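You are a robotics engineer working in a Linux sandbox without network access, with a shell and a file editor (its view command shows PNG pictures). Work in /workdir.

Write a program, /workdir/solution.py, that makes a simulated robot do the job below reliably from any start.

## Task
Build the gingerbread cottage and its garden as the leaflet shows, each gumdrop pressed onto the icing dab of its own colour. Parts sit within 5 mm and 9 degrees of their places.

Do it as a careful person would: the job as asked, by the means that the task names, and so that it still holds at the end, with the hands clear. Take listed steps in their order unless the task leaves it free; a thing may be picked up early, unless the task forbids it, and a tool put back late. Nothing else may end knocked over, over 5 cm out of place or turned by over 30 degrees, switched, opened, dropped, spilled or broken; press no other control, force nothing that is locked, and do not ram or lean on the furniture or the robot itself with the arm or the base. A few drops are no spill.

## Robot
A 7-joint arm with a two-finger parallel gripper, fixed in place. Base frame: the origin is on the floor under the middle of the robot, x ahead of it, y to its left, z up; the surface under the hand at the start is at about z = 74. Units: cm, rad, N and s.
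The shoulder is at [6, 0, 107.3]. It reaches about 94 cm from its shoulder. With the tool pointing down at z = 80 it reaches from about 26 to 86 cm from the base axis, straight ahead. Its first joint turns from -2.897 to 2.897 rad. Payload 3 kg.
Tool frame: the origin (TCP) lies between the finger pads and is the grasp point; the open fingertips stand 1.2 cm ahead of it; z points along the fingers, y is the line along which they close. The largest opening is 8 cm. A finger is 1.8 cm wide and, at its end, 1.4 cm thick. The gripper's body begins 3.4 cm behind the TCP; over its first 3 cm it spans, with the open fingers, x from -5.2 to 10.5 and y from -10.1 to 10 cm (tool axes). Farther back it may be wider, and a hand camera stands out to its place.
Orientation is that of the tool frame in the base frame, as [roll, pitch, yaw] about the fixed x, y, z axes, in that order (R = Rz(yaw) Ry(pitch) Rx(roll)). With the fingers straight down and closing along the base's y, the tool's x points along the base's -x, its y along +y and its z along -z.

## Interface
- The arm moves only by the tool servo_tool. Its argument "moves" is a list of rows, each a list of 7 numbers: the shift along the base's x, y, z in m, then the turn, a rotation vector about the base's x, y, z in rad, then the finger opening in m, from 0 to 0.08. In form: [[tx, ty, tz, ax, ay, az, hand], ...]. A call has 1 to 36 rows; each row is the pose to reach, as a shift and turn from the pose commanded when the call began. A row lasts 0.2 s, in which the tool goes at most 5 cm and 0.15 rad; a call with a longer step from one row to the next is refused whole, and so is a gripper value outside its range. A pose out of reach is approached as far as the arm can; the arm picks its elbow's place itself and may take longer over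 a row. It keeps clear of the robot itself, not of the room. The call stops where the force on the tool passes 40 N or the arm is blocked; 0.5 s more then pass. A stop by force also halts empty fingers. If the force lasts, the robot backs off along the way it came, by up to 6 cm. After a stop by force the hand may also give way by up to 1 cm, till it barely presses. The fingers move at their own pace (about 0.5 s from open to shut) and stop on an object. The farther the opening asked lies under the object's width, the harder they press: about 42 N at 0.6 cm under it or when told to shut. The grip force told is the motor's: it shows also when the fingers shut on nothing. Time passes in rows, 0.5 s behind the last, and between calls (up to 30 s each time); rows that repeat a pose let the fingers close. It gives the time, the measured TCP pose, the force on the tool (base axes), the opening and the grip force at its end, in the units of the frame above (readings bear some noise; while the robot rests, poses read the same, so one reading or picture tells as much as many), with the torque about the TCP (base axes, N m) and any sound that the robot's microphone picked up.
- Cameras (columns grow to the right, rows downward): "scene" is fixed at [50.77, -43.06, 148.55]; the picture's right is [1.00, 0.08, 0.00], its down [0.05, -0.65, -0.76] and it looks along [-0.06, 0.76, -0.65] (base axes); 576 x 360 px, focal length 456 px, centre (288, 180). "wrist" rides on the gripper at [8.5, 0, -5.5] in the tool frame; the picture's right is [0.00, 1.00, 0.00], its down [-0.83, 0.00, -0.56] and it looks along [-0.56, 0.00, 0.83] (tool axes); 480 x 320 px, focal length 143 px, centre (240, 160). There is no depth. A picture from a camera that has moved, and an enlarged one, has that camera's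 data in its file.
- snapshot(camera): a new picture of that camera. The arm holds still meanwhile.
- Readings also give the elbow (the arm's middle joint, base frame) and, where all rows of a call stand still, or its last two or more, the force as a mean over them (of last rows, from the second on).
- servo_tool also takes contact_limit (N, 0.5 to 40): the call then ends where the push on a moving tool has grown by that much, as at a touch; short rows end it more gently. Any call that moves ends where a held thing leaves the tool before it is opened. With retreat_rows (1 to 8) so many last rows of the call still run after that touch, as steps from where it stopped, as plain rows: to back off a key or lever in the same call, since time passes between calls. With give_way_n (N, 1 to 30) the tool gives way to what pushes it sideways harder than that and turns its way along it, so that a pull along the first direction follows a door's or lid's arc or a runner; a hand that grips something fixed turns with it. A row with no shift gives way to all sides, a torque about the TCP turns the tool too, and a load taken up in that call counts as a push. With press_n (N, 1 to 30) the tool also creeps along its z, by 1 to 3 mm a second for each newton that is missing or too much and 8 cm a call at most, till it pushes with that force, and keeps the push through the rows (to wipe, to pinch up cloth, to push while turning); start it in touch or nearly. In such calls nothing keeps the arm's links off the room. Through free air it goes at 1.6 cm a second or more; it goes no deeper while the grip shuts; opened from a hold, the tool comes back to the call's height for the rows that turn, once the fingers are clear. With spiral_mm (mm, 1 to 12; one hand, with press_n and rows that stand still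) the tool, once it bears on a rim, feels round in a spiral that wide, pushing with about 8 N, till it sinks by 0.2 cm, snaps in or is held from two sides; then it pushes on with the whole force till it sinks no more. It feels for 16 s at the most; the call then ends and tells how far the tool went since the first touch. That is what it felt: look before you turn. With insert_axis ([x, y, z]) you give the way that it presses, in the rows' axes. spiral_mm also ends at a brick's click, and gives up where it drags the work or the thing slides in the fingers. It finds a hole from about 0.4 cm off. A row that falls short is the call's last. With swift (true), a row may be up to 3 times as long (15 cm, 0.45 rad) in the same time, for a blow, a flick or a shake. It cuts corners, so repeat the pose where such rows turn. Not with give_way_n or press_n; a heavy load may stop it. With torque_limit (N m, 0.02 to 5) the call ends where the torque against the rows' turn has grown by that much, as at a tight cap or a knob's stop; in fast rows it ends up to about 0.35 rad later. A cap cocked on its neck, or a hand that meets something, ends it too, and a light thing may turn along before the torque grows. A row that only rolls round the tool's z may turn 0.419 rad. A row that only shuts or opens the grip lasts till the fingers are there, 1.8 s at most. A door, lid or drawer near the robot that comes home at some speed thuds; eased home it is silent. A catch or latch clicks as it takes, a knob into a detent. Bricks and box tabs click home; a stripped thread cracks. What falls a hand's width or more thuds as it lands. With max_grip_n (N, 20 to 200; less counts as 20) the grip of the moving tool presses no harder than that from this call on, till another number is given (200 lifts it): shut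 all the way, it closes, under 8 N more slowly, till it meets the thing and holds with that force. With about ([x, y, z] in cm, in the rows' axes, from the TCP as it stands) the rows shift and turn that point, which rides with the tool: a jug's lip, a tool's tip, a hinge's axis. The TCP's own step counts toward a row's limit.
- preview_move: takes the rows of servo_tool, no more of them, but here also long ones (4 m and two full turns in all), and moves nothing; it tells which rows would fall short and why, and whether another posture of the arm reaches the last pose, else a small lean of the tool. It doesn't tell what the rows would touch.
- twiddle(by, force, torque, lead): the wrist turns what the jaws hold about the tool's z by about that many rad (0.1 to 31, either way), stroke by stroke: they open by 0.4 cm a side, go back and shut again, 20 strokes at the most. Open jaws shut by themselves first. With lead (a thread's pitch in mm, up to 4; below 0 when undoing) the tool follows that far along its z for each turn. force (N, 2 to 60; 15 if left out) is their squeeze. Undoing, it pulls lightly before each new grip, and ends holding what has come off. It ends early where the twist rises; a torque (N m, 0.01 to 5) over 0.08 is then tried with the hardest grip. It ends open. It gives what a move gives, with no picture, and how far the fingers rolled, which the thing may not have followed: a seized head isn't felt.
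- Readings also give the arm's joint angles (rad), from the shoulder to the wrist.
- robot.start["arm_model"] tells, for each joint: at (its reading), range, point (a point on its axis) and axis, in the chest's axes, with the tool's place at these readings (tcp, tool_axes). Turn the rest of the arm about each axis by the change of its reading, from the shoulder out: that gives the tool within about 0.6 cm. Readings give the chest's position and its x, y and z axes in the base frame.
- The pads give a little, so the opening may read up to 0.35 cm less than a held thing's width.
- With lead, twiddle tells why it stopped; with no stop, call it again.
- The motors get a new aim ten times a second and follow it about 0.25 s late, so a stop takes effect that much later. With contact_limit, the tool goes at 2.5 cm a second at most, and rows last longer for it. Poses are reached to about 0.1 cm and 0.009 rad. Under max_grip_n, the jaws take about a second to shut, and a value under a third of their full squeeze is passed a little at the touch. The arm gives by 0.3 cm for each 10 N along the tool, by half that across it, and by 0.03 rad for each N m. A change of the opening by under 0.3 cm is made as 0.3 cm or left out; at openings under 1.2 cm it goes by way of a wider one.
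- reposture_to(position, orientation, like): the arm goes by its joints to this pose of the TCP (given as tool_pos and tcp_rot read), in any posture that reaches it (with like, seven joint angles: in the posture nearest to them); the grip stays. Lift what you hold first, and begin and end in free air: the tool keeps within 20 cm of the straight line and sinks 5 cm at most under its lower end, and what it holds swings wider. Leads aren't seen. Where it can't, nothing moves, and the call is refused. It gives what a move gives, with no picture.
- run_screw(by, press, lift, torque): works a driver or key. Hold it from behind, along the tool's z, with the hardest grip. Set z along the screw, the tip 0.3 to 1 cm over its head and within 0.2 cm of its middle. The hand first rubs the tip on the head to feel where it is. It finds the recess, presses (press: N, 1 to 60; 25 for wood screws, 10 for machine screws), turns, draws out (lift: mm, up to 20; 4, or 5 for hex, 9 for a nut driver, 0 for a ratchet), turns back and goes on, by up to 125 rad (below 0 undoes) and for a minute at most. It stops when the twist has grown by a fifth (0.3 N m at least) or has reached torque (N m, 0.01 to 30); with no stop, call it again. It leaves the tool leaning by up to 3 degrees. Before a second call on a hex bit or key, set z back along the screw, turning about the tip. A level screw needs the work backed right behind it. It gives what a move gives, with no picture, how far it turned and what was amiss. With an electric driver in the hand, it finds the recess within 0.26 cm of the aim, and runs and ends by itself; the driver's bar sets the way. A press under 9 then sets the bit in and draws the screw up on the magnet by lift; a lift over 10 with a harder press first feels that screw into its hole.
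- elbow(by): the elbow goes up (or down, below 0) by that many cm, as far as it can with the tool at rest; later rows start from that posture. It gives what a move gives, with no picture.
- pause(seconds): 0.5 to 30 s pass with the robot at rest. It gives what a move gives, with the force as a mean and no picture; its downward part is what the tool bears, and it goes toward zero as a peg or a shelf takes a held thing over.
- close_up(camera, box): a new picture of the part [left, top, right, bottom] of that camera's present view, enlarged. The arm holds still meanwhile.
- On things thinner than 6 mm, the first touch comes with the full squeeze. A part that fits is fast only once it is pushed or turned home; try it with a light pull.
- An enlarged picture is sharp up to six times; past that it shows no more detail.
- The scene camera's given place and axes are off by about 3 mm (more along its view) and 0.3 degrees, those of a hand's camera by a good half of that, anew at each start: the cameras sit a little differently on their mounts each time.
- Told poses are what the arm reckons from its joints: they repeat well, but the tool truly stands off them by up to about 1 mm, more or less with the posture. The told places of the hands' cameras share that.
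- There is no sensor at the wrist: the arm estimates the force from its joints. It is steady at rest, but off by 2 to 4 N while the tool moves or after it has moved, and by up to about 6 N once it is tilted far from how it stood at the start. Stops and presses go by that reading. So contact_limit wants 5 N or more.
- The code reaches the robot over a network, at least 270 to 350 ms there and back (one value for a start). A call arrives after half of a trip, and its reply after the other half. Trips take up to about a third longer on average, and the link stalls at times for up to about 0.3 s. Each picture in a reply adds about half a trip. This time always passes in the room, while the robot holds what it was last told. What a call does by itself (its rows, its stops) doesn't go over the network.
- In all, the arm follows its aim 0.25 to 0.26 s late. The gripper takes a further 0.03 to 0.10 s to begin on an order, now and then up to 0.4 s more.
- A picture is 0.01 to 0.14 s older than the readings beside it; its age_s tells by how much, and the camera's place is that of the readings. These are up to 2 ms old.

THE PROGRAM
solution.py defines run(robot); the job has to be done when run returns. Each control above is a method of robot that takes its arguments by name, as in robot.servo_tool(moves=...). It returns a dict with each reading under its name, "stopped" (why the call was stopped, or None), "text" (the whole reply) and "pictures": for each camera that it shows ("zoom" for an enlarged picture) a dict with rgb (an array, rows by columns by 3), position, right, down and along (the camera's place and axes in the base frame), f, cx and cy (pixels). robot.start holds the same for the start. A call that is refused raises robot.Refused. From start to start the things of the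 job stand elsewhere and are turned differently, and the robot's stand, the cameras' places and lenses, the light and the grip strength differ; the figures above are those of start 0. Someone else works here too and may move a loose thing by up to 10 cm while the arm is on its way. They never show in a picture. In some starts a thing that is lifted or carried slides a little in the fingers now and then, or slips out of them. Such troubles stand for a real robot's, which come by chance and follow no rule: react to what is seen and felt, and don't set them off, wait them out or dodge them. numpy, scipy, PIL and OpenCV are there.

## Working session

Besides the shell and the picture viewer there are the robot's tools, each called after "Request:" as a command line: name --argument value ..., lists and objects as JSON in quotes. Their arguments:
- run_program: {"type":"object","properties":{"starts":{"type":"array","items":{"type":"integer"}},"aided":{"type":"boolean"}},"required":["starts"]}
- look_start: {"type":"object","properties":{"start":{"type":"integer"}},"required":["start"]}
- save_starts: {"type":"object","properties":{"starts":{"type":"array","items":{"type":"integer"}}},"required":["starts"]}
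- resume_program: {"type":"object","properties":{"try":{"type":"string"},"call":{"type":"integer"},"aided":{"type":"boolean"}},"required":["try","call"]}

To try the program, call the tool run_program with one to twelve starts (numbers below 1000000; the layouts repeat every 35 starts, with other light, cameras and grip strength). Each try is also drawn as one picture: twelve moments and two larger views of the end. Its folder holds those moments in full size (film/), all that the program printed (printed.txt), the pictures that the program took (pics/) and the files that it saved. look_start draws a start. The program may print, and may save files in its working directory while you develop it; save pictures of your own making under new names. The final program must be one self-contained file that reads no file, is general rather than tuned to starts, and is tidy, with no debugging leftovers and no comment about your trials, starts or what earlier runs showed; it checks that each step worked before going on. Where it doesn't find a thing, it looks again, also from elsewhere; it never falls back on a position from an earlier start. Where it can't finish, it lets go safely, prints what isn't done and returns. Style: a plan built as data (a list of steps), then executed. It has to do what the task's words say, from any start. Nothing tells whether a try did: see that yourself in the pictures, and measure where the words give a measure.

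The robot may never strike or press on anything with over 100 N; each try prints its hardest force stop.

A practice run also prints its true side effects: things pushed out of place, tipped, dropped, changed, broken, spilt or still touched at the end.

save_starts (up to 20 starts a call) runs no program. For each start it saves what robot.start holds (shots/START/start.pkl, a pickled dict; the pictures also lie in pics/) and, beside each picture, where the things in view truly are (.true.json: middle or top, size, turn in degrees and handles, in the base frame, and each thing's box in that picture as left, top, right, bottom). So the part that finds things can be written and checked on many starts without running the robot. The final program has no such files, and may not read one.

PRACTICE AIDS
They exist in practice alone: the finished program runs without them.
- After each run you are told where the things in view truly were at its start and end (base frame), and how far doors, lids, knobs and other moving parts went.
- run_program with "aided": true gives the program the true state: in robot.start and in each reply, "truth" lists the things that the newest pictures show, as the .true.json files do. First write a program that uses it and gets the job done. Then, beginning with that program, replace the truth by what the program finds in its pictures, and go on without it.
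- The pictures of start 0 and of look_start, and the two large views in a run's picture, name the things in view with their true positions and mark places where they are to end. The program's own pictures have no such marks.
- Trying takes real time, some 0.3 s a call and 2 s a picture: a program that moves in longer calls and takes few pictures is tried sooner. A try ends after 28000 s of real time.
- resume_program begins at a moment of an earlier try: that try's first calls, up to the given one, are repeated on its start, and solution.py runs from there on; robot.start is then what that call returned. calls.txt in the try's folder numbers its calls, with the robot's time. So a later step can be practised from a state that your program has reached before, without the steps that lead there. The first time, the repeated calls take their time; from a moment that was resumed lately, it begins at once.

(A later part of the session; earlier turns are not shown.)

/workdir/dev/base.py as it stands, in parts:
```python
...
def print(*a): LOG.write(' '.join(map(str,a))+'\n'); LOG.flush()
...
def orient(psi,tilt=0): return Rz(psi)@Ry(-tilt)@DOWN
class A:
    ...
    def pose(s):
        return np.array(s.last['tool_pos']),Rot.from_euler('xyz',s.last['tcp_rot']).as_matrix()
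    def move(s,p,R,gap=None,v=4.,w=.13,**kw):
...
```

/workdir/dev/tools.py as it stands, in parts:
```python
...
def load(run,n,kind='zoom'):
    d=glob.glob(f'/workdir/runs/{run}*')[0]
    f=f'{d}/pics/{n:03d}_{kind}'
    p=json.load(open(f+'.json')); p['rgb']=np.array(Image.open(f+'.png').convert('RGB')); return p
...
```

```bash
cd /workdir; cat $(ls -d runs/* | tail -1)/log.txt | sed 's/\/0\//\//g'
```

```text
from 0.8 pure  0.79/1.3>0.38/1.3>0.38  0.76/1.1>0.47/1.6>0.47  0.74/1.5>0.47/1.6>0.47  0.70/1.5>0.38/1.3>0.38 
from 0.8 shift 0.76/1.6>0.49/1.6>0.49  0.77/1.1>0.36/1.6>0.36  0.72/1.1>0.43/1.6>0.43  0.86/1.1>0.50/1.6>0.50 
from 0.9 pure  0.83/1.6>0.50/1.5>0.50  0.83/1.6>0.47/1.6>0.47  0.92/1.2>0.43/1.5>0.43  0.86/1.2>0.52/1.5>0.52 
from 0.9 shift 0.85/1.1>0.36/1.6>0.36  0.92/1.6>0.49/1.6>0.49  0.97/1.6>0.49/1.6>0.49  0.95/1.7>0.38/1.7>0.38 
from 1.2 pure  1.19/1.2>0.34/1.5>0.34  1.15/1.5>0.50/1.1>0.50  1.21/1.3>0.40/1.3>0.40  1.21/1.1>0.40/1.3>0.40 
from 1.2 shift 1.21/1.6>0.40/1.6>0.40  1.21/1.7>0.40/1.1>0.40  1.21/1.7>0.40/1.5>0.40  1.21/1.1>0.40/1.6>0.40 
from 1.6 pure  1.60/1.2>0.40/1.4>0.40  1.60/1.4>0.40/1.3>0.40  1.60/1.3>0.41/1.5>0.41  1.60/1.3>0.41/1.3>0.41 
from 1.6 shift 1.60/1.1>0.43/1.1>0.43  1.64/1.1>0.45/1.5>0.45  1.55/1.6>0.50/1.2>0.50  1.60/1.1>0.40/1.6>0.40 
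from 2 pure  2.00/1.4>0.40/1.3>0.40  2.00/1.2>0.41/1.5>0.41  2.02/1.5>0.41/1.3>0.41  2.02/1.2>0.43/1.1>0.43 
from 2 shift 2.03/1.1>0.49/1.6>0.49  1.98/1.6>0.36/1.6>0.36  1.96/1.5>0.50/1.1>0.50  2.02/1.6>0.43/1.6>0.43 
from 3 pure  3.02/1.4>0.47/1.3>0.47  2.95/1.3>0.52/1.3>0.52  3.02/1.3>0.43/1.3>0.43  3.04/1.3>0.49/1.3>0.49 
from 3 shift 2.99/1.6>0.36/1.6>0.36  2.95/1.6>0.50/1.1>0.50  3.01/1.7>0.41/1.6>0.41  3.02/1.6>0.45/1.6>0.45 
from 5 pure  4.97/1.5>0.38/1.3>0.38  4.97/1.3>0.54/1.3>0.54  5.02/1.5>0.49/1.5>0.49  4.97/1.3>0.40/1.7>0.40 
from 5 shift 4.99/1.6>0.41/1.1>0.41  4.97/1.1>0.50/1.6>0.50  5.02/1.6>0.43/1.6>0.43  4.97/1.6>0.38/1.1>0.38 
from 8 pure  7.97/1.5>0.41/1.6>0.41  7.99/1.5>0.41/1.5>0.41  7.99/1.5>0.52/1.5>0.52  7.99/1.6>0.41/1.4>0.41 
from 8 shift 7.99/1.6>0.45/1.6>0.45  7.99/1.6>0.41/1.6>0.41  7.99/1.6>0.40/1.7>0.40  7.99/1.6>0.45/1.1>0.45 
ramp 2.05/1.3>0.38/2.5>0.38  1.98/1.2>0.40/2.2>0.40  2.00/1.3>0.47/2.2>0.47  1.96/1.2>0.47/2.2>0.47 
ramp2 1.96/1.3>0.49/2.5>0.49  2.00/1.4>0.40/2.9>0.40  2.00/1.2>0.41/2.1>0.41  2.02/1.3>0.45/2.8>0.45 
maxg 1.15/1.3>0.70/1.1>0.40  1.21/1.3>0.61/1.9>0.61  1.21/1.3>0.58/1.8>0.58  1.19/1.3>0.47/1.8>0.47 
maxg8 3.98/1.3>0.67/2.8>0.54>0.54/1.0  4.03/1.3>0.47/2.5>0.47>0.47/1.1  3.98/1.3>0.38/3.5>0.38>0.38/1.1  3.98/1.2>0.76/2.4>0.45>0.45/1.1 
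```

```bash
cd /workdir; grep -B3 -h "heard" runs/011_start20/log.txt | grep -v '^--' | cut -c1-130; echo; grep -B4 -h heard runs/011_start27/log.txt | sed -n 13,18p | cut -c1-130; sed -n 1,8p runs/011_start26/log.txt | cut -c1-130
```

```text
move 2 err [ 0.02 -0.03 -0.03] [-0.0015  0.0004 -0.0003] None [1.2, -0.2, 0.3] 1.58 0.1 t 3.6 0.8
move 1 err [-0.01  0.04 -0.06] [ 0.0065  0.0023 -0.0004] None [0.5, -0.1, 0.7] 1.58 0.1 t 6.1 1.6
move 1 err [ 0.02 -0.06  0.1 ] [-0.0062 -0.0013 -0.0023] None [0.8, 0.3, -0.1] 0.59 38.2 t 8.4 3.11
   EXTRA ['heard: crash']
G 0.42
move 1 err [ 0.07 -0.06 -0.06] [-0.0006  0.0002 -0.0003] None [-0.1, 1.3, 0.6] 2.0 0.0 t 44.4 2.24
move 1 err [-0.06  0.02  0.05] [-0.0011 -0.0018 -0.0023] None [1.2, -0.9, 0.0] 0.61 19.6 t 46.0 2.63
   EXTRA ['heard: crash']
move 3 err [0.01 0.06 0.  ] [-0.0004  0.0001 -0.0013] None [0.7, -0.3, -0.6] 1.62 0.1 t 52.7 1.2
move 1 err [ 0.   -0.05  0.04] [-0.0009 -0.0018 -0.0013] None [0.9, -0.3, 1.2] 1.62 0.1 t 54.4 0.95
move 1 err [-0.04 -0.05 -0.01] [-0.0009 -0.0018  0.0047] None [0.6, -0.3, 0.2] 0.4 0.0 t 56.0 1.53
   EXTRA ['heard: crash']
G 0.3
move 1 err [ 0.01  0.02 -0.01] [ 0.0015 -0.0004 -0.0033] None [0.3, 0.2, 1.2] 1.87 0.0 t 116.0 2.48
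move 1 err [0.01 0.02 0.  ] [ 0.0015 -0.0004  0.0037] None [-0.5, 0.7, 0.0] 0.54 16.8 t 117.6 2.51
   EXTRA ['heard: crash']
move 2 err [ 0.02 -0.05 -0.04] [-0.0031 -0.0044 -0.0016] None [0.1, 0.8, 0.2] 1.64 0.1 t 126.1 0.83
move 1 err [ 0.01 -0.02  0.  ] [-0.0031 -0.0044 -0.0016] None [0.8, 0.8, 0.7] 1.64 0.2 t 127.8 1.03
move 1 err [0.06 0.01 0.03] [-0.      0.005   0.0034] None [0.4, -0.6, 0.8] 0.59 8.3 t 129.6 2.39
   EXTRA ['heard: crash']
G 0.42
move 1 err [0.04 0.08 0.05] [-0.0016 -0.0002 -0.0016] None [-0.5, -0.1, -0.2] 1.58 0.1 t 171.3 0.66
move 1 err [ 0.03 -0.11  0.04] [ 0.0051 -0.0034  0.0064] None [0.4, 0.4, 2.1] 0.59 11.4 t 172.9 2.15
   EXTRA ['heard: crash']
G 0.3
move 1 err [-0.02  0.02  0.02] [ 0.0046  0.0006 -0.0006] None [-0.3, 0.2, -1.1] 1.58 0.1 t 208.3 1.92
move 1 err [0.   0.01 0.02] [-0.0036 -0.0004 -0.0006] None [-1.0, -0.2, 2.5] 0.58 19.4 t 209.9 2.38
   EXTRA ['heard: crash']

   EXTRA ["stopped in row 1: the force on the tool changed by as much as was asked; the commanded pose now lies on the row's line,
G 0.42
move 1 err [-0.01  0.    0.03] [ 0.0012  0.0011 -0.0034] None [0.8, 0.5, -0.5] 1.79 0.2 t 191.9 1.41
move 1 err [-0.03  0.   -0.03] [ 0.002  -0.0076  0.0055] None [0.1, -1.0, 0.6] 0.58 21.9 t 193.5 1.78
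   EXTRA ['heard: crash']
--
doorway gable
move 8 err [-0.05  0.07  0.08] [ 0.0002  0.0003 -0.0019] None [0.3, -1.5, 3.5] 1.56 0.0 t 2.3 1.48
move 2 err [ 0.03 -0.01 -0.11] [ 0.0002  0.0003 -0.0019] None [0.7, -1.4, 0.7] 1.56 0.0 t 3.6 0.84
move 1 err [ 0.01 -0.03  0.05] [ 0.0002  0.0003 -0.0019] None [0.9, 0.9, 1.8] 1.56 0.0 t 5.3 1.04
G 0.42
move 1 err [ 0.01 -0.03 -0.03] [-0.0003 -0.0005  0.0071] None [-0.1, 0.7, 2.2] 1.97 0.1 t 6.9 1.14
move 1 err [ 0.   -0.03 -0.04] [-0.0003 -0.0005  0.0001] None [0.6, -0.2, 0.8] 0.65 16.5 t 8.4 2.25
   EXTRA ['heard: crash']
```

```bash
cd /workdir; cat > dev/r2.py <<'E'
def run(robot):
    a=A(robot)
    T=robot.start['truth']
    rng=np.random.default_rng(1)
    def G(gs,dz=0,**kw):
        t0=a.last['clock']; a.gap=gs[-1]
        r=a.last=robot.servo_tool(moves=[[0,0,dz/100,0,0,0,g/100] for g in gs],**kw)
        return '%.2f/%.0f/%.1f%s'%(r['finger_gap'],r['finger_force'],r['clock']-t0,'!' if 'heard' in r['text'] else '')
    res=[]
    ts=[t for t in T if any(n in t['name'] for n in ('gable','wall','tree','fence'))]
    ts.sort(key=lambda t:-t['centre'][1])
    for k,t in enumerate(ts):
        dz=.6 if 'gable' in t['name'] else 1 if 'pointed' in t['name'] else 0
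        R=orient(np.radians(t['yaw'])); g=np.array(t['centre']); g[2]=t['foot_top_z'][1]-dz
        a.move([g[0],g[1],92],R,gap=1.3)
        a.move(g+[0,0,2],R)
        a.move(g,R,contact_limit=6)
        s=t['name'][-10:]+' '
        if a.last['stopped']: s+='BLOCKED'
        else:
          for c in range(4):
            if k%2: s+=G([.9])+'>'
            s+=G([.49]); s+='>'+G([.49],.5)+'>'+G([.49],-.45)+' | '
            if '!' in s: break
            a.move(g+R@[0,rng.uniform(-.1,.1),0],R,gap=rng.uniform(1.2,1.4))
        print('RES',s)
        a.move(a.pose()[0],R,gap=1.3)
        a.move([g[0],g[1],92],R)
E
cat dev/base.py dev/r2.py > solution.py
```

```text
(no output)
```

Request:
run_program --starts '[20,55,1]' --aided true

```text
start 20: the program ran to its end; ended at 106 s after 74 calls; force stops 0; side effects: gb wall0 broken; gb gable0 broken; gb fence0 broken; gb wall1 broken; gb tree0 broken; gb tree1 broken; picture: runs/013_start20/film.png
truly, at the start (base frame, cm): iced cake board middle [51.3, 7.1, 75.1], turned 6.0 degrees; gingerbread side wall middle [61.2, 31.5, 78.2], turned -16.0 degrees; doorway gable middle [63.2, 38.8, 79.7], turned -16.0 degrees; gingerbread roof panel middle [43.2, 33.9, 75.0], turned 60.0 degrees; gingerbread fence middle [61.3, -15.8, 76.9], turned 7.0 degrees; gingerbread side wall middle [60.2, 27.9, 78.2], turned -16.0 degrees; window gable middle [62.2, 35.2, 79.7], turned -16.0 degrees; gingerbread roof panel middle [44.4, 53.5, 75.0], turned -65.0 degrees; gingerbread fence middle [61.7, -19.4, 76.9], turned 7.0 degrees; forked tree half middle [62.9, -30.1, 78.8], turned 7.0 degrees; pointed tree half middle [62.5, -26.6, 79.1], turned 7.0 degrees; red gingerbread door middle [62.1, -23.0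, 77.3], turned 7.0 degrees; wafer roll middle [39.0, -15.4, 74.7], turned 160.0 degrees; red gumdrop middle [52.7, -14.1, 75.2], turned -43.0 degrees; yellow gumdrop middle [41.8, -32.2, 75.0], turned 91.0 degrees; green gumdrop middle [53.5, -21.5, 75.5], turned 174.0 degrees
truly, at the end (base frame, cm): iced cake board middle [51.3, 7.1, 75.1], turned 6.0 degrees; gingerbread side wall middle [-930.6, -1424.6, -5996.6], turned -16.0 degrees; doorway gable middle [-1030.6, -1424.5, -5995.1], turned -16.0 degrees; gingerbread roof panel middle [43.2, 33.9, 75.0], turned 60.0 degrees; gingerbread fence middle [61.3, -15.8, 76.9], turned 7.0 degrees; gingerbread side wall middle [-1330.6, -1424.5, -5996.6], turned -16.0 degrees; window gable middle [62.1, 34.9, 79.7], turned -16.0 degrees; gingerbread roof panel middle [44.4, 53.5, 75.0], turned -65.0 degrees; gingerbread fence middle [61.7, -19.4, 76.9], turned 7.0 degrees; forked tree half middle [63.0, -30.1, 78.8], turned 7.0 degrees; pointed tree half middle [62.5, -26.5, 79.1], turned 7.0 degrees; red gingerbread door middle [62.1, -23.0, 77.3], turned 7.0 degrees; red gumdrop middle [52.7, -14.1, 75.2], turned -43.0 degrees; green gumdrop middle [53.5, -21.5, 75.5], turned 174.0 degrees; purple gumdrop middle [77.9, -29.0, 75.0], turned -34.0 degrees; narrow slotted block middle [62.1, -23.0, 75.0], turned -83.0 degrees

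start 55: the program ran to its end; ended at 130 s after 96 calls; force stops 0; side effects: gb wall0 broken; gb gable0 broken; gb fence0 broken; gb wall1 broken; gb gable1 broken; gb tree0 broken; picture: runs/013_start55/film.png
truly, at the start (base frame, cm): iced cake board middle [51.3, 7.1, 75.1], turned 6.0 degrees; gingerbread side wall middle [61.2, 31.6, 78.2], turned -15.0 degrees; doorway gable middle [63.2, 38.9, 79.7], turned -15.0 degrees; gingerbread roof panel middle [43.2, 33.9, 75.0], turned 60.0 degrees; gingerbread fence middle [61.3, -15.8, 76.9], turned 7.0 degrees; gingerbread side wall middle [60.2, 27.9, 78.2], turned -15.0 degrees; window gable middle [62.2, 35.2, 79.7], turned -15.0 degrees; gingerbread roof panel middle [44.4, 53.5, 75.0], turned -65.0 degrees; gingerbread fence middle [61.7, -19.4, 76.9], turned 7.0 degrees; forked tree half middle [62.9, -30.1, 78.8], turned 7.0 degrees; pointed tree half middle [62.5, -26.5, 79.1], turned 7.0 degrees; red gingerbread door middle [62.1, -23.0, 77.3], turned 7.0 degrees; wafer roll middle [39.0, -15.4, 74.7], turned 160.0 degrees; red gumdrop middle [52.7, -14.0, 75.2], turned -43.0 degrees; yellow gumdrop middle [41.8, -32.2, 75.0], turned 91.0 degrees; green gumdrop middle [53.5, -21.5, 75.5], turned 174.0 degrees
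truly, at the end (base frame, cm): iced cake board middle [51.3, 7.1, 75.1], turned 6.0 degrees; doorway gable middle [-1030.0, -1425.0, -5995.1], turned -15.0 degrees; gingerbread roof panel middle [43.2, 33.9, 75.0], turned 60.0 degrees; gingerbread fence middle [61.3, -15.8, 76.9], turned 7.0 degrees; gingerbread side wall middle [60.2, 27.9, 78.2], turned -15.0 degrees; window gable middle [-1430.0, -1425.0, -5995.1], turned -15.0 degrees; gingerbread roof panel middle [44.4, 53.5, 75.0], turned -65.0 degrees; gingerbread fence middle [61.7, -19.4, 76.9], turned 7.0 degrees; forked tree half middle [62.9, -30.1, 78.8], turned 7.0 degrees; pointed tree half middle [62.6, -26.5, 79.1], turned 7.0 degrees; red gingerbread door middle [62.1, -23.0, 77.3], turned 7.0 degrees; wafer roll middle [39.0, -15.4, 74.7], turned 160.0 degrees; red gumdrop middle [52.7, -14.0, 75.2], turned -43.0 degrees; yellow gumdrop middle [41.8, -32.2, 75.0], turned 91.0 degrees; green gumdrop middle [53.5, -21.5, 75.5], turned 174.0 degrees; purple gumdrop middle [78.0, -29.0, 75.0], turned -34.0 degrees

start 1: the program ran to its end; ended at 100 s after 69 calls; force stops 0; side effects: gb wall0 broken; gb gable0 broken; gb fence0 broken; gb wall1 broken; gb tree0 broken; gb tree1 broken; picture: runs/013_start1/film.png
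truly, at the start (base frame, cm): iced cake board middle [43.9, 35.8, 75.1], turned -44.0 degrees; gingerbread side wall middle [25.5, 57.0, 78.2], turned 28.0 degrees; doorway gable middle [21.9, 63.7, 79.7], turned 28.0 degrees; gingerbread roof panel middle [14.3, 45.2, 75.0], turned 66.0 degrees; gingerbread fence middle [63.3, 28.0, 76.9], turned 40.0 degrees; gingerbread side wall middle [27.3, 53.7, 78.2], turned 28.0 degrees; window gable middle [23.7, 60.3, 79.7], turned 28.0 degrees; gingerbread roof panel middle [6.8, 67.4, 75.0], turned 138.0 degrees; gingerbread fence middle [65.6, 25.3, 76.9], turned 40.0 degrees; forked tree half middle [72.6, 17.0, 78.8], turned 40.0 degrees; pointed tree half middle [70.3, 19.8, 79.1], turned 40.0 degrees; red gingerbread door middle [67.9, 22.5, 77.3], turned 40.0 degrees; wafer roll middle [87.9, 15.0, 74.7], turned 24.0 degrees; red gumdrop middle [38.1, 14.2, 75.0], turned 81.0 degrees; yellow gumdrop middle [50.2, 8.4, 75.5], turned 123.0 degrees; green gumdrop middle [67.8, 9.4, 75.0], turned 149.0 degrees
truly, at the end (base frame, cm): iced cake board middle [43.9, 35.8, 75.1], turned -44.0 degrees; gingerbread side wall middle [357.4, -1672.3, -5996.6], turned 28.0 degrees; doorway gable middle [286.7, -1743.0, -5995.1], turned 28.0 degrees; gingerbread roof panel middle [14.3, 45.2, 75.0], turned 66.0 degrees; gingerbread fence middle [63.4, 27.9, 76.9], turned 40.0 degrees; gingerbread side wall middle [74.6, -1955.1, -5996.6], turned 28.0 degrees; window gable middle [23.8, 60.0, 79.7], turned 28.0 degrees; gingerbread roof panel middle [6.8, 67.4, 75.0], turned 138.0 degrees; gingerbread fence middle [65.7, 25.2, 76.9], turned 40.0 degrees; forked tree half middle [72.6, 17.0, 78.8], turned 40.0 degrees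; pointed tree half middle [70.3, 19.7, 79.1], turned 40.0 degrees; red gingerbread door middle [68.0, 22.5, 77.3], turned 40.0 degrees; wafer roll middle [87.9, 15.0, 74.7], turned 24.0 degrees; green gumdrop middle [67.8, 9.4, 75.0], turned 149.0 degrees; narrow slotted block middle [68.0, 22.5, 75.0], turned -50.0 degrees; blue sweet tile middle [52.7, 8.8, 74.5], turned -48.0 degrees
```

```bash
cd /workdir; for r in runs/013*; do echo $r; grep RES $r/log.txt | sed -E 's/\/1\.[0-9]//g; s/0\.([0-9])/.\1/g'; done
```

```text
runs/013_start1
RES rway gable .68/23!>.68/23>.68/23 | 
RES ndow gable BLOCKED
RES  side wall .40/0!>.40/0>.40/0 | 
RES  side wall .99/0>.40/0!>.40/0>.40/0 | 
RES read fence .59/9>.59/9>.59/8 | .59/6/2.1!>.59/6>.59/6 | 
RES read fence BLOCKED
RES  tree half .59/5/2.0!>.59/5>.59/5 | 
RES  tree half .99/0>.59/8>.59/9>.59/8 | .96/0>.59/6/2.1!>.59/6>.59/6 | 
runs/013_start20
RES rway gable .67/20!>.67/20>.67/19 | 
RES ndow gable BLOCKED
RES  side wall .40/0!>.40/0>.40/0 | 
RES  side wall 1.01/0>.58/6>.59/5>.58/6 | .95/0>.40/0!>.40/0>.40/0 | 
RES read fence .59/7>.59/7>.59/8 | .59/5/2.0!>.59/5>.59/5 | 
RES read fence BLOCKED
RES  tree half .59/8!>.59/8>.59/8 | 
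RES  tree half 1.01/0>.59/5>.59/5>.59/5 | .99/0>.59/5/2.2!>.59/6>.59/6 | 
runs/013_start55
RES rway gable .98/22!>.98/22>.98/22 | 
RES ndow gable .97/0>.40/0!>.40/0>.40/0 | 
RES  side wall .59/5>.59/4>.59/5 | .40/0!>.40/0>.40/0 | 
RES  side wall 1.00/0>.59/5>.59/5>.59/5 | .98/0>.59/3/2.1!>.59/3>.59/3 | 
RES read fence .59/3!>.60/3>.60/3 | 
RES read fence BLOCKED
RES  tree half .60/5>.60/5>.60/5 | .60/5>.60/5>.60/5 | .60/5>.60/5>.60/5 | .60/5>.60/5>.60/5 | 
RES  tree half 1.00/0>.59/5>.59/5>.59/5 | .98/0>.59/5>.59/6>.59/6 | .98/0>.59/3!>.59/4>.59/3 | 
```

```bash
cd /workdir; for r in runs/013*; do grep RES $r/log.txt | grep -v BLOCK| sed -E 's/>[^> ]*>[^> ]* \|/ |/g; s/0\.([0-9])/.\1/g; s/RES//' | tr '\n' ';'; echo; done; sed -n '/^0>/,$p' runs/010_start20/log.txt | awk '{printf "%s  ",$1} NR%4==1{print ""}' | sed 's/0\.\([0-9]\)/.\1/g'
```

```text
 rway gable .68/23/1.9! | ;  side wall .40/0/1.8! | ;  side wall .99/0/1.6>.40/0/1.9! | ; read fence .59/9/1.3 | .59/6/2.1! | ;  tree half .59/5/2.0! | ;  tree half .99/0/1.2>.59/8/1.4 | .96/0/1.2>.59/6/2.1! | ;
 rway gable .67/20/1.8! | ;  side wall .40/0/1.4! | ;  side wall 1.01/0/1.6>.58/6/1.4 | .95/0/1.4>.40/0/1.9! | ; read fence .59/7/1.3 | .59/5/2.0! | ;  tree half .59/8/1.6! | ;  tree half 1.01/0/1.7>.59/5/1.3 | .99/0/1.6>.59/5/2.2! | ;
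 rway gable .98/22/1.9! | ; ndow gable .97/0/1.5>.40/0/1.8! | ;  side wall .59/5/1.2 | .40/0/1.6! | ;  side wall 1.00/0/1.6>.59/5/1.4 | .98/0/1.3>.59/3/2.1! | ; read fence .59/3/1.6! | ;  tree half .60/5/1.3 | .60/5/1.2 | .60/5/1.2 | .60/5/1.1 | ;  tree half 1.00/0/1.5>.59/5/1.4 | .98/0/1.0>.59/5/1.3 | .98/0/1.0>.59/3/1.8! | ;
0>.59/38.0/1.3s!  
.6>.59/.2/1.3s  .6>.59/.1/1.4s  .6>.59/.1/1.3s  .6>.59/.2/1.4s  
.55>.59/37.8/1.5s  .55>.59/.5/1.0s  .55>.59/37.5/1.5s  .55>.59/.3/5.8s  
.52>.59/4.1/1.9s  .52>.59/3.8/2.1s  .52>.59/3.9/2.0s  .52>.59/38.3/1.1s  
.5>.59/7.4/1.3s  .5>.59/7.2/1.1s  .5>.59/7.6/1.5s  .5>.59/8.3/1.3s  
.48>.59/7.7/1.3s  .48>.59/7.4/1.2s  .48>.59/7.4/1.1s  .48>.59/7.4/1.1s  
.45>.59/8.1/1.3s  .45>.59/7.6/1.3s  .45>.59/7.6/1.3s  .45>.59/7.3/1.2s  
.4>.59/11.6/1.6s  .4>.59/11.5/1.9s  .4>.59/11.4/1.6s  .4>.59/11.1/1.8s  
.35>.59/15.3/1.9s  .35>.59/15.6/2.0s  .35>.59/14.9/2.0s  .35>.59/15.3/1.6s  
.3>.59/18.8/1.8s  .3>.59/18.9/1.8s  .3>.59/19.1/1.9s  .3>.59/19.2/1.8s  
.2>.59/22.2/1.8s  .2>.59/22.9/1.7s  .2>.59/22.6/1.8s  .2>.59/22.9/1.9s  
```

```bash
cd /workdir; python3 - <<'E'
s=open('dev/r2.py').read()
s=s.replace("if k%2: s+=G([.9])+'>'\n            s+=G([.49]); s+='>'+G([.49],.5)+'>'+G([.49],-.45)+' | '","s+=G([.45],0 if (k+c)%2 else .01); s+='>'+G([.45],.5)+'>'+G([.45],-.45)+' | '")
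s=s.replace("range(4)","range(6)").replace("gap=1.3","gap=1.15").replace("rng.uniform(1.2,1.4)","rng.uniform(1.0,1.3)")
open('dev/r2.py','w').write(s)
E
cat dev/base.py dev/r2.py > solution.py
cat > dev/res.sh <<'E'
for r in runs/$1*; do grep RES $r/log.txt | grep -v BLOCK| sed -E 's/>[^>! ]*>[^>! ]* \|//g; s/0\.([0-9])/.\1/g; s/RES//' ; echo; done
E
```

```text
(no output)
```

Request:
run_program --starts '[20,55]' --aided true

```text
start 20: the program ran to its end; ended at 90 s after 64 calls; force stops 0; side effects: gb gable0 broken; gb fence0 broken; gb tree0 broken; gb tree1 broken; picture: runs/014_start20/film.png
truly, at the start (base frame, cm): iced cake board middle [51.3, 7.1, 75.1], turned 6.0 degrees; gingerbread side wall middle [61.2, 31.5, 78.2], turned -16.0 degrees; doorway gable middle [63.2, 38.8, 79.7], turned -16.0 degrees; gingerbread roof panel middle [43.2, 33.9, 75.0], turned 60.0 degrees; gingerbread fence middle [61.3, -15.8, 76.9], turned 7.0 degrees; gingerbread side wall middle [60.2, 27.9, 78.2], turned -16.0 degrees; window gable middle [62.2, 35.2, 79.7], turned -16.0 degrees; gingerbread roof panel middle [44.4, 53.5, 75.0], turned -65.0 degrees; gingerbread fence middle [61.7, -19.4, 76.9], turned 7.0 degrees; forked tree half middle [62.9, -30.1, 78.8], turned 7.0 degrees; pointed tree half middle [62.5, -26.6, 79.1], turned 7.0 degrees; red gingerbread door middle [62.1, -23.0, 77.3], turned 7.0 degrees; wafer roll middle [39.0, -15.4, 74.7], turned 160.0 degrees; red gumdrop middle [52.7, -14.1, 75.2], turned -43.0 degrees; yellow gumdrop middle [41.8, -32.2, 75.0], turned 91.0 degrees; green gumdrop middle [53.5, -21.5, 75.5], turned 174.0 degrees
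truly, at the end (base frame, cm): iced cake board middle [51.3, 7.1, 75.1], turned 6.0 degrees; gingerbread side wall middle [61.1, 31.2, 78.2], turned -15.0 degrees; doorway gable middle [-1030.6, -1424.6, -5995.1], turned -16.0 degrees; gingerbread roof panel middle [43.2, 33.9, 75.0], turned 60.0 degrees; gingerbread fence middle [-1230.6, -1424.5, -5997.9], turned 7.0 degrees; gingerbread side wall middle [60.1, 27.5, 78.2], turned -15.0 degrees; window gable middle [62.0, 34.5, 79.7], turned -15.0 degrees; gingerbread roof panel middle [44.4, 53.5, 75.0], turned -65.0 degrees; gingerbread fence middle [61.7, -19.4, 76.9], turned 7.0 degrees; forked tree half middle [62.9, -30.1, 78.8], turned 7.0 degrees; pointed tree half middle [-1830.6, -1424.3, -5995.7], turned 7.0 degrees; red gingerbread door middle [62.1, -23.0, 77.3], turned 7.0 degrees; red gumdrop middle [52.7, -14.1, 75.2], turned -43.0 degrees; green gumdrop middle [53.5, -21.5, 75.5], turned 174.0 degrees; purple gumdrop middle [77.9, -29.0, 75.0], turned -34.0 degrees; narrow slotted block middle [62.1, -23.0, 75.0], turned -83.0 degrees

start 55: the program ran to its end; ended at 181 s after 142 calls; force stops 0; side effects: gb wall0 broken; gb gable0 broken; picture: runs/014_start55/film.png
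truly, at the start (base frame, cm): iced cake board middle [51.3, 7.1, 75.1], turned 6.0 degrees; gingerbread side wall middle [61.2, 31.6, 78.2], turned -15.0 degrees; doorway gable middle [63.2, 38.9, 79.7], turned -15.0 degrees; gingerbread roof panel middle [43.2, 33.9, 75.0], turned 60.0 degrees; gingerbread fence middle [61.3, -15.8, 76.9], turned 7.0 degrees; gingerbread side wall middle [60.2, 27.9, 78.2], turned -15.0 degrees; window gable middle [62.2, 35.2, 79.7], turned -15.0 degrees; gingerbread roof panel middle [44.4, 53.5, 75.0], turned -65.0 degrees; gingerbread fence middle [61.7, -19.4, 76.9], turned 7.0 degrees; forked tree half middle [62.9, -30.1, 78.8], turned 7.0 degrees; pointed tree half middle [62.5, -26.5, 79.1], turned 7.0 degrees; red gingerbread door middle [62.1, -23.0, 77.3], turned 7.0 degrees; wafer roll middle [39.0, -15.4, 74.7], turned 160.0 degrees; red gumdrop middle [52.7, -14.0, 75.2], turned -43.0 degrees; yellow gumdrop middle [41.8, -32.2, 75.0], turned 91.0 degrees; green gumdrop middle [53.5, -21.5, 75.5], turned 174.0 degrees
truly, at the end (base frame, cm): iced cake board middle [51.3, 7.1, 75.1], turned 6.0 degrees; gingerbread side wall middle [-930.0, -1425.0, -5996.6], turned -15.0 degrees; doorway gable middle [-1030.0, -1425.0, -5995.1], turned -15.0 degrees; gingerbread roof panel middle [43.2, 33.9, 75.0], turned 60.0 degrees; gingerbread fence middle [61.3, -15.7, 76.9], turned 7.0 degrees; gingerbread side wall middle [60.2, 27.9, 78.2], turned -15.0 degrees; window gable middle [62.1, 34.8, 79.7], turned -15.0 degrees; gingerbread roof panel middle [44.4, 53.5, 75.0], turned -65.0 degrees; gingerbread fence middle [61.7, -19.3, 76.9], turned 7.0 degrees; forked tree half middle [62.9, -30.0, 78.8], turned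 7.0 degrees; pointed tree half middle [62.6, -26.4, 79.1], turned 7.0 degrees; red gingerbread door middle [62.1, -22.9, 77.3], turned 7.0 degrees; wafer roll middle [39.0, -15.4, 74.7], turned 160.0 degrees; red gumdrop middle [52.7, -14.0, 75.2], turned -43.0 degrees; yellow gumdrop middle [41.8, -32.2, 75.0], turned 91.0 degrees; green gumdrop middle [53.5, -21.5, 75.5], turned 174.0 degrees
```

```bash
cd /workdir; sh dev/res.sh 014
```

```text
 rway gable .59/9/1.3 .59/7/1.3 .59/8/1.2 .67/35/1.2! 
 read fence .85/23/1.6! 
  tree half .52/35/1.1! 
  tree half .59/9/2.0! 

 rway gable .67/26/1.5! 
  side wall .38/0/1.7! 
  side wall .58/6/1.3 .58/6/1.3 .58/5/1.2 .58/6/1.2 .58/6/1.2 .58/5/1.3 
 read fence .59/6/1.3 .59/6/1.1 .59/5/1.2 .59/5/1.2 .59/5/1.3 .59/6/1.2 
  tree half .60/6/1.3 .60/5/1.2 .60/5/1.3 .60/6/1.2 .60/5/1.0 .60/5/1.1 
  tree half .59/5/1.6 .59/5/1.3 .59/6/1.3 .59/6/1.2 .59/6/1.2 .59/5/1.2 
```

```bash
cd /workdir; cat > dev/r2.py <<'E'
def run(robot):
    a=A(robot)
    T=robot.start['truth']
    rng=np.random.default_rng(int(robot.start['pictures']['scene']['rgb'].sum()))
    def get(n,i=0): return sorted([t for t in T if n in t['name']],key=lambda t:abs(t['centre'][1]))[i]
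    def G(rows,**kw):
        t0=a.last['clock']; a.gap=rows[-1][1]
        r=a.last=robot.servo_tool(moves=[[dx/100,0,0,0,0,0,g/100] for dx,g in rows],**kw)
        return (r['finger_gap'],r['finger_force'],round(r['clock']-t0,1))
    def at(t,z,yaw,gap):
        R=orient(np.radians(yaw)); g=np.array(t['centre']); g[2]=z
        p=a.pose()[0]; a.move([p[0],p[1],92],a.pose()[1])
        a.move([g[0],g[1],92],R,gap=gap); a.move(g+[0,0,2.5],R); a.move(g,R,contact_limit=8)
        return g,R
    for t,z in ((get('doorway'),84.3),(get('side wall',0),81.9),(get('fence',0),79.1)):
        at(t,z,t['yaw'],1.2); print(G([(0,0)]),G([(0,1.3)]))
    t=get('forked'); g,R=at(t,82.4,t['yaw'],1.2); print(G([(0,0)]),G([(0,1.6)]))
    D=[]
    for k in range(230):
        asked=rng.choice([.47,.44,.41]); mode=rng.choice(['pure','shift','multi']); st=rng.choice([.85,1.2,2.])
        off=rng.uniform(-.1,.1)
        a.move(g+R@[0,off,0],R,gap=st+rng.uniform(0,.1))
        g0=a.last['finger_gap']
        rows={'pure':[(0,asked)],'shift':[(.15,asked)],'multi':[(.03*i,asked) for i in range(1,4)]}[mode]
        r=G(rows)
        D.append((asked,mode,st,off,g0,*r))
        pickle.dump(D,open('D.pkl','wb'))
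E
cat dev/base.py dev/r2.py > solution.py
cat > dev/an2.py <<'E'
import pickle,sys,glob,collections,numpy as np
for f in sorted(glob.glob('runs/%s*/D.pkl'%sys.argv[1])):
    D=pickle.load(open(f,'rb')); print(f,len(D))
    C=collections.defaultdict(list)
    for d in D: C[(d[1],d[0],d[2])].append(d)
    for k in sorted(C):
        print(k[0],k[1],k[2],' '.join('%.0f/%d'%(d[6],d[7]*10) for d in C[k]))
E
```

```text
(no output)
```

Request:
run_program --starts '[20]' --aided true

```text
start 20: the program ran to its end; ended at 719 s after 484 calls; force stops 0; side effects: gb gable0 broken; gb fence0 broken; gb wall1 broken; gb tree0 broken; picture: runs/015_start20/film.png
truly, at the start (base frame, cm): iced cake board middle [51.3, 7.1, 75.1], turned 6.0 degrees; gingerbread side wall middle [61.2, 31.5, 78.2], turned -16.0 degrees; doorway gable middle [63.2, 38.8, 79.7], turned -16.0 degrees; gingerbread roof panel middle [43.2, 33.9, 75.0], turned 60.0 degrees; gingerbread fence middle [61.3, -15.8, 76.9], turned 7.0 degrees; gingerbread side wall middle [60.2, 27.9, 78.2], turned -16.0 degrees; window gable middle [62.2, 35.2, 79.7], turned -16.0 degrees; gingerbread roof panel middle [44.4, 53.5, 75.0], turned -65.0 degrees; gingerbread fence middle [61.7, -19.4, 76.9], turned 7.0 degrees; forked tree half middle [62.9, -30.1, 78.8], turned 7.0 degrees; pointed tree half middle [62.5, -26.6, 79.1], turned 7.0 degrees; red gingerbread door middle [62.1, -23.0, 77.3], turned 7.0 degrees; wafer roll middle [39.0, -15.4, 74.7], turned 160.0 degrees; red gumdrop middle [52.7, -14.1, 75.2], turned -43.0 degrees; yellow gumdrop middle [41.8, -32.2, 75.0], turned 91.0 degrees; green gumdrop middle [53.5, -21.5, 75.5], turned 174.0 degrees
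truly, at the end (base frame, cm): iced cake board middle [51.3, 7.1, 75.1], turned 6.0 degrees; gingerbread side wall middle [61.2, 31.5, 78.2], turned -16.0 degrees; doorway gable middle [-1030.6, -1424.6, -5995.1], turned -16.0 degrees; gingerbread roof panel middle [43.2, 33.9, 75.0], turned 60.0 degrees; gingerbread fence middle [-1230.6, -1424.4, -5997.9], turned 7.0 degrees; gingerbread side wall middle [-1330.6, -1424.4, -5996.6], turned -16.0 degrees; window gable middle [62.2, 35.2, 79.7], turned -16.0 degrees; gingerbread roof panel middle [44.4, 53.5, 75.0], turned -65.0 degrees; gingerbread fence middle [61.7, -19.4, 76.9], turned 7.0 degrees; forked tree half middle [65.9, -30.1, 78.8], turned 7.0 degrees; pointed tree half middle [62.6, -26.5, 79.1], turned 7.0 degrees; red gingerbread door middle [62.2, -22.9, 77.3], turned 7.0 degrees; red gumdrop middle [52.7, -14.1, 75.2], turned -43.0 degrees; green gumdrop middle [53.5, -21.5, 75.5], turned 174.0 degrees; purple gumdrop middle [77.9, -29.0, 75.0], turned -34.0 degrees; narrow slotted block middle [62.2, -22.9, 75.0], turned -83.0 degrees
```

```bash
cd /workdir; python3 dev/an2.py 015
```

```text
runs/015_start20/D.pkl 230
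multi 0.41 0.85 9/16 0/17 0/17 0/19 0/17 0/20
multi 0.41 1.2 12/22 0/17 0/14 0/15 0/15 0/16 0/17 0/16 0/17 0/17
multi 0.41 2.0 12/20 8/17 0/17 0/17 0/16 0/17 0/17
multi 0.44 0.85 8/16 6/19 0/17 0/16 0/16 0/17 0/19 0/19
multi 0.44 1.2 8/15 7/17 0/17 0/15 0/18 0/17 0/14 0/17
multi 0.44 2.0 8/17 6/19 35/19 0/14 0/16 0/18 0/17 0/17 0/17
multi 0.47 0.85 4/22 37/15 6/20 0/17 0/17 0/18 0/15 0/18 0/18 0/17 0/18 0/17
multi 0.47 1.2 5/20 0/16 0/16 0/17 0/16 0/17 0/16
multi 0.47 2.0 8/16 8/17 0/17 0/18 0/17 0/16 0/16
pure 0.41 0.85 0/15 0/13 0/12 0/13 0/15 0/17 0/13 0/16 0/17 0/15
pure 0.41 1.2 0/11 0/14 0/13 0/11 0/13 0/12
pure 0.41 2.0 9/18 7/21 0/13 0/13 0/13 0/11 0/13 0/13 0/13 0/13 0/13 0/13
pure 0.44 0.85 7/16 9/22 8/18 0/13 0/14 0/13 0/13 0/16 0/15 0/16 0/15 0/10
pure 0.44 1.2 8/11 9/11 8/13 8/13 0/11 0/13 0/11 0/11 0/11 0/13 0/14 0/11 0/13
pure 0.44 2.0 8/13 9/13 0/13 0/13 0/12 0/13 0/13 0/13 0/13
pure 0.47 0.85 5/22 8/13 0/13 0/13 0/12 0/16 0/16 0/13
pure 0.47 1.2 8/11 0/13 0/13 0/13 0/12
pure 0.47 2.0 8/11 8/13 0/13 0/13 0/13
shift 0.41 0.85 13/17 9/16 12/17 11/16 9/16 8/15 0/11 0/16 0/16 0/17 0/18 0/16 0/16 0/11 0/16
shift 0.41 1.2 12/15 12/15 0/17 0/17 0/11 0/15 0/16 0/16
shift 0.41 2.0 12/16 12/15 7/11 0/16 0/11 0/16 0/16 0/17 0/16
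shift 0.44 0.85 8/11 9/11 0/16 0/16 0/16 0/16
shift 0.44 1.2 8/16 0/16 0/16 0/16 0/17
shift 0.44 2.0 0/16
shift 0.47 0.85 5/16 0/15 0/16 0/16 5/16 0/16 0/15 0/15 0/16 0/16 0/16 0/15 0/17 0/17 0/11
shift 0.47 1.2 0/11 0/11 0/11 0/17 0/11 0/15 0/16 0/16 0/17 0/16
shift 0.47 2.0 8/16 5/17 0/11 0/11 0/17 0/16 0/11
```

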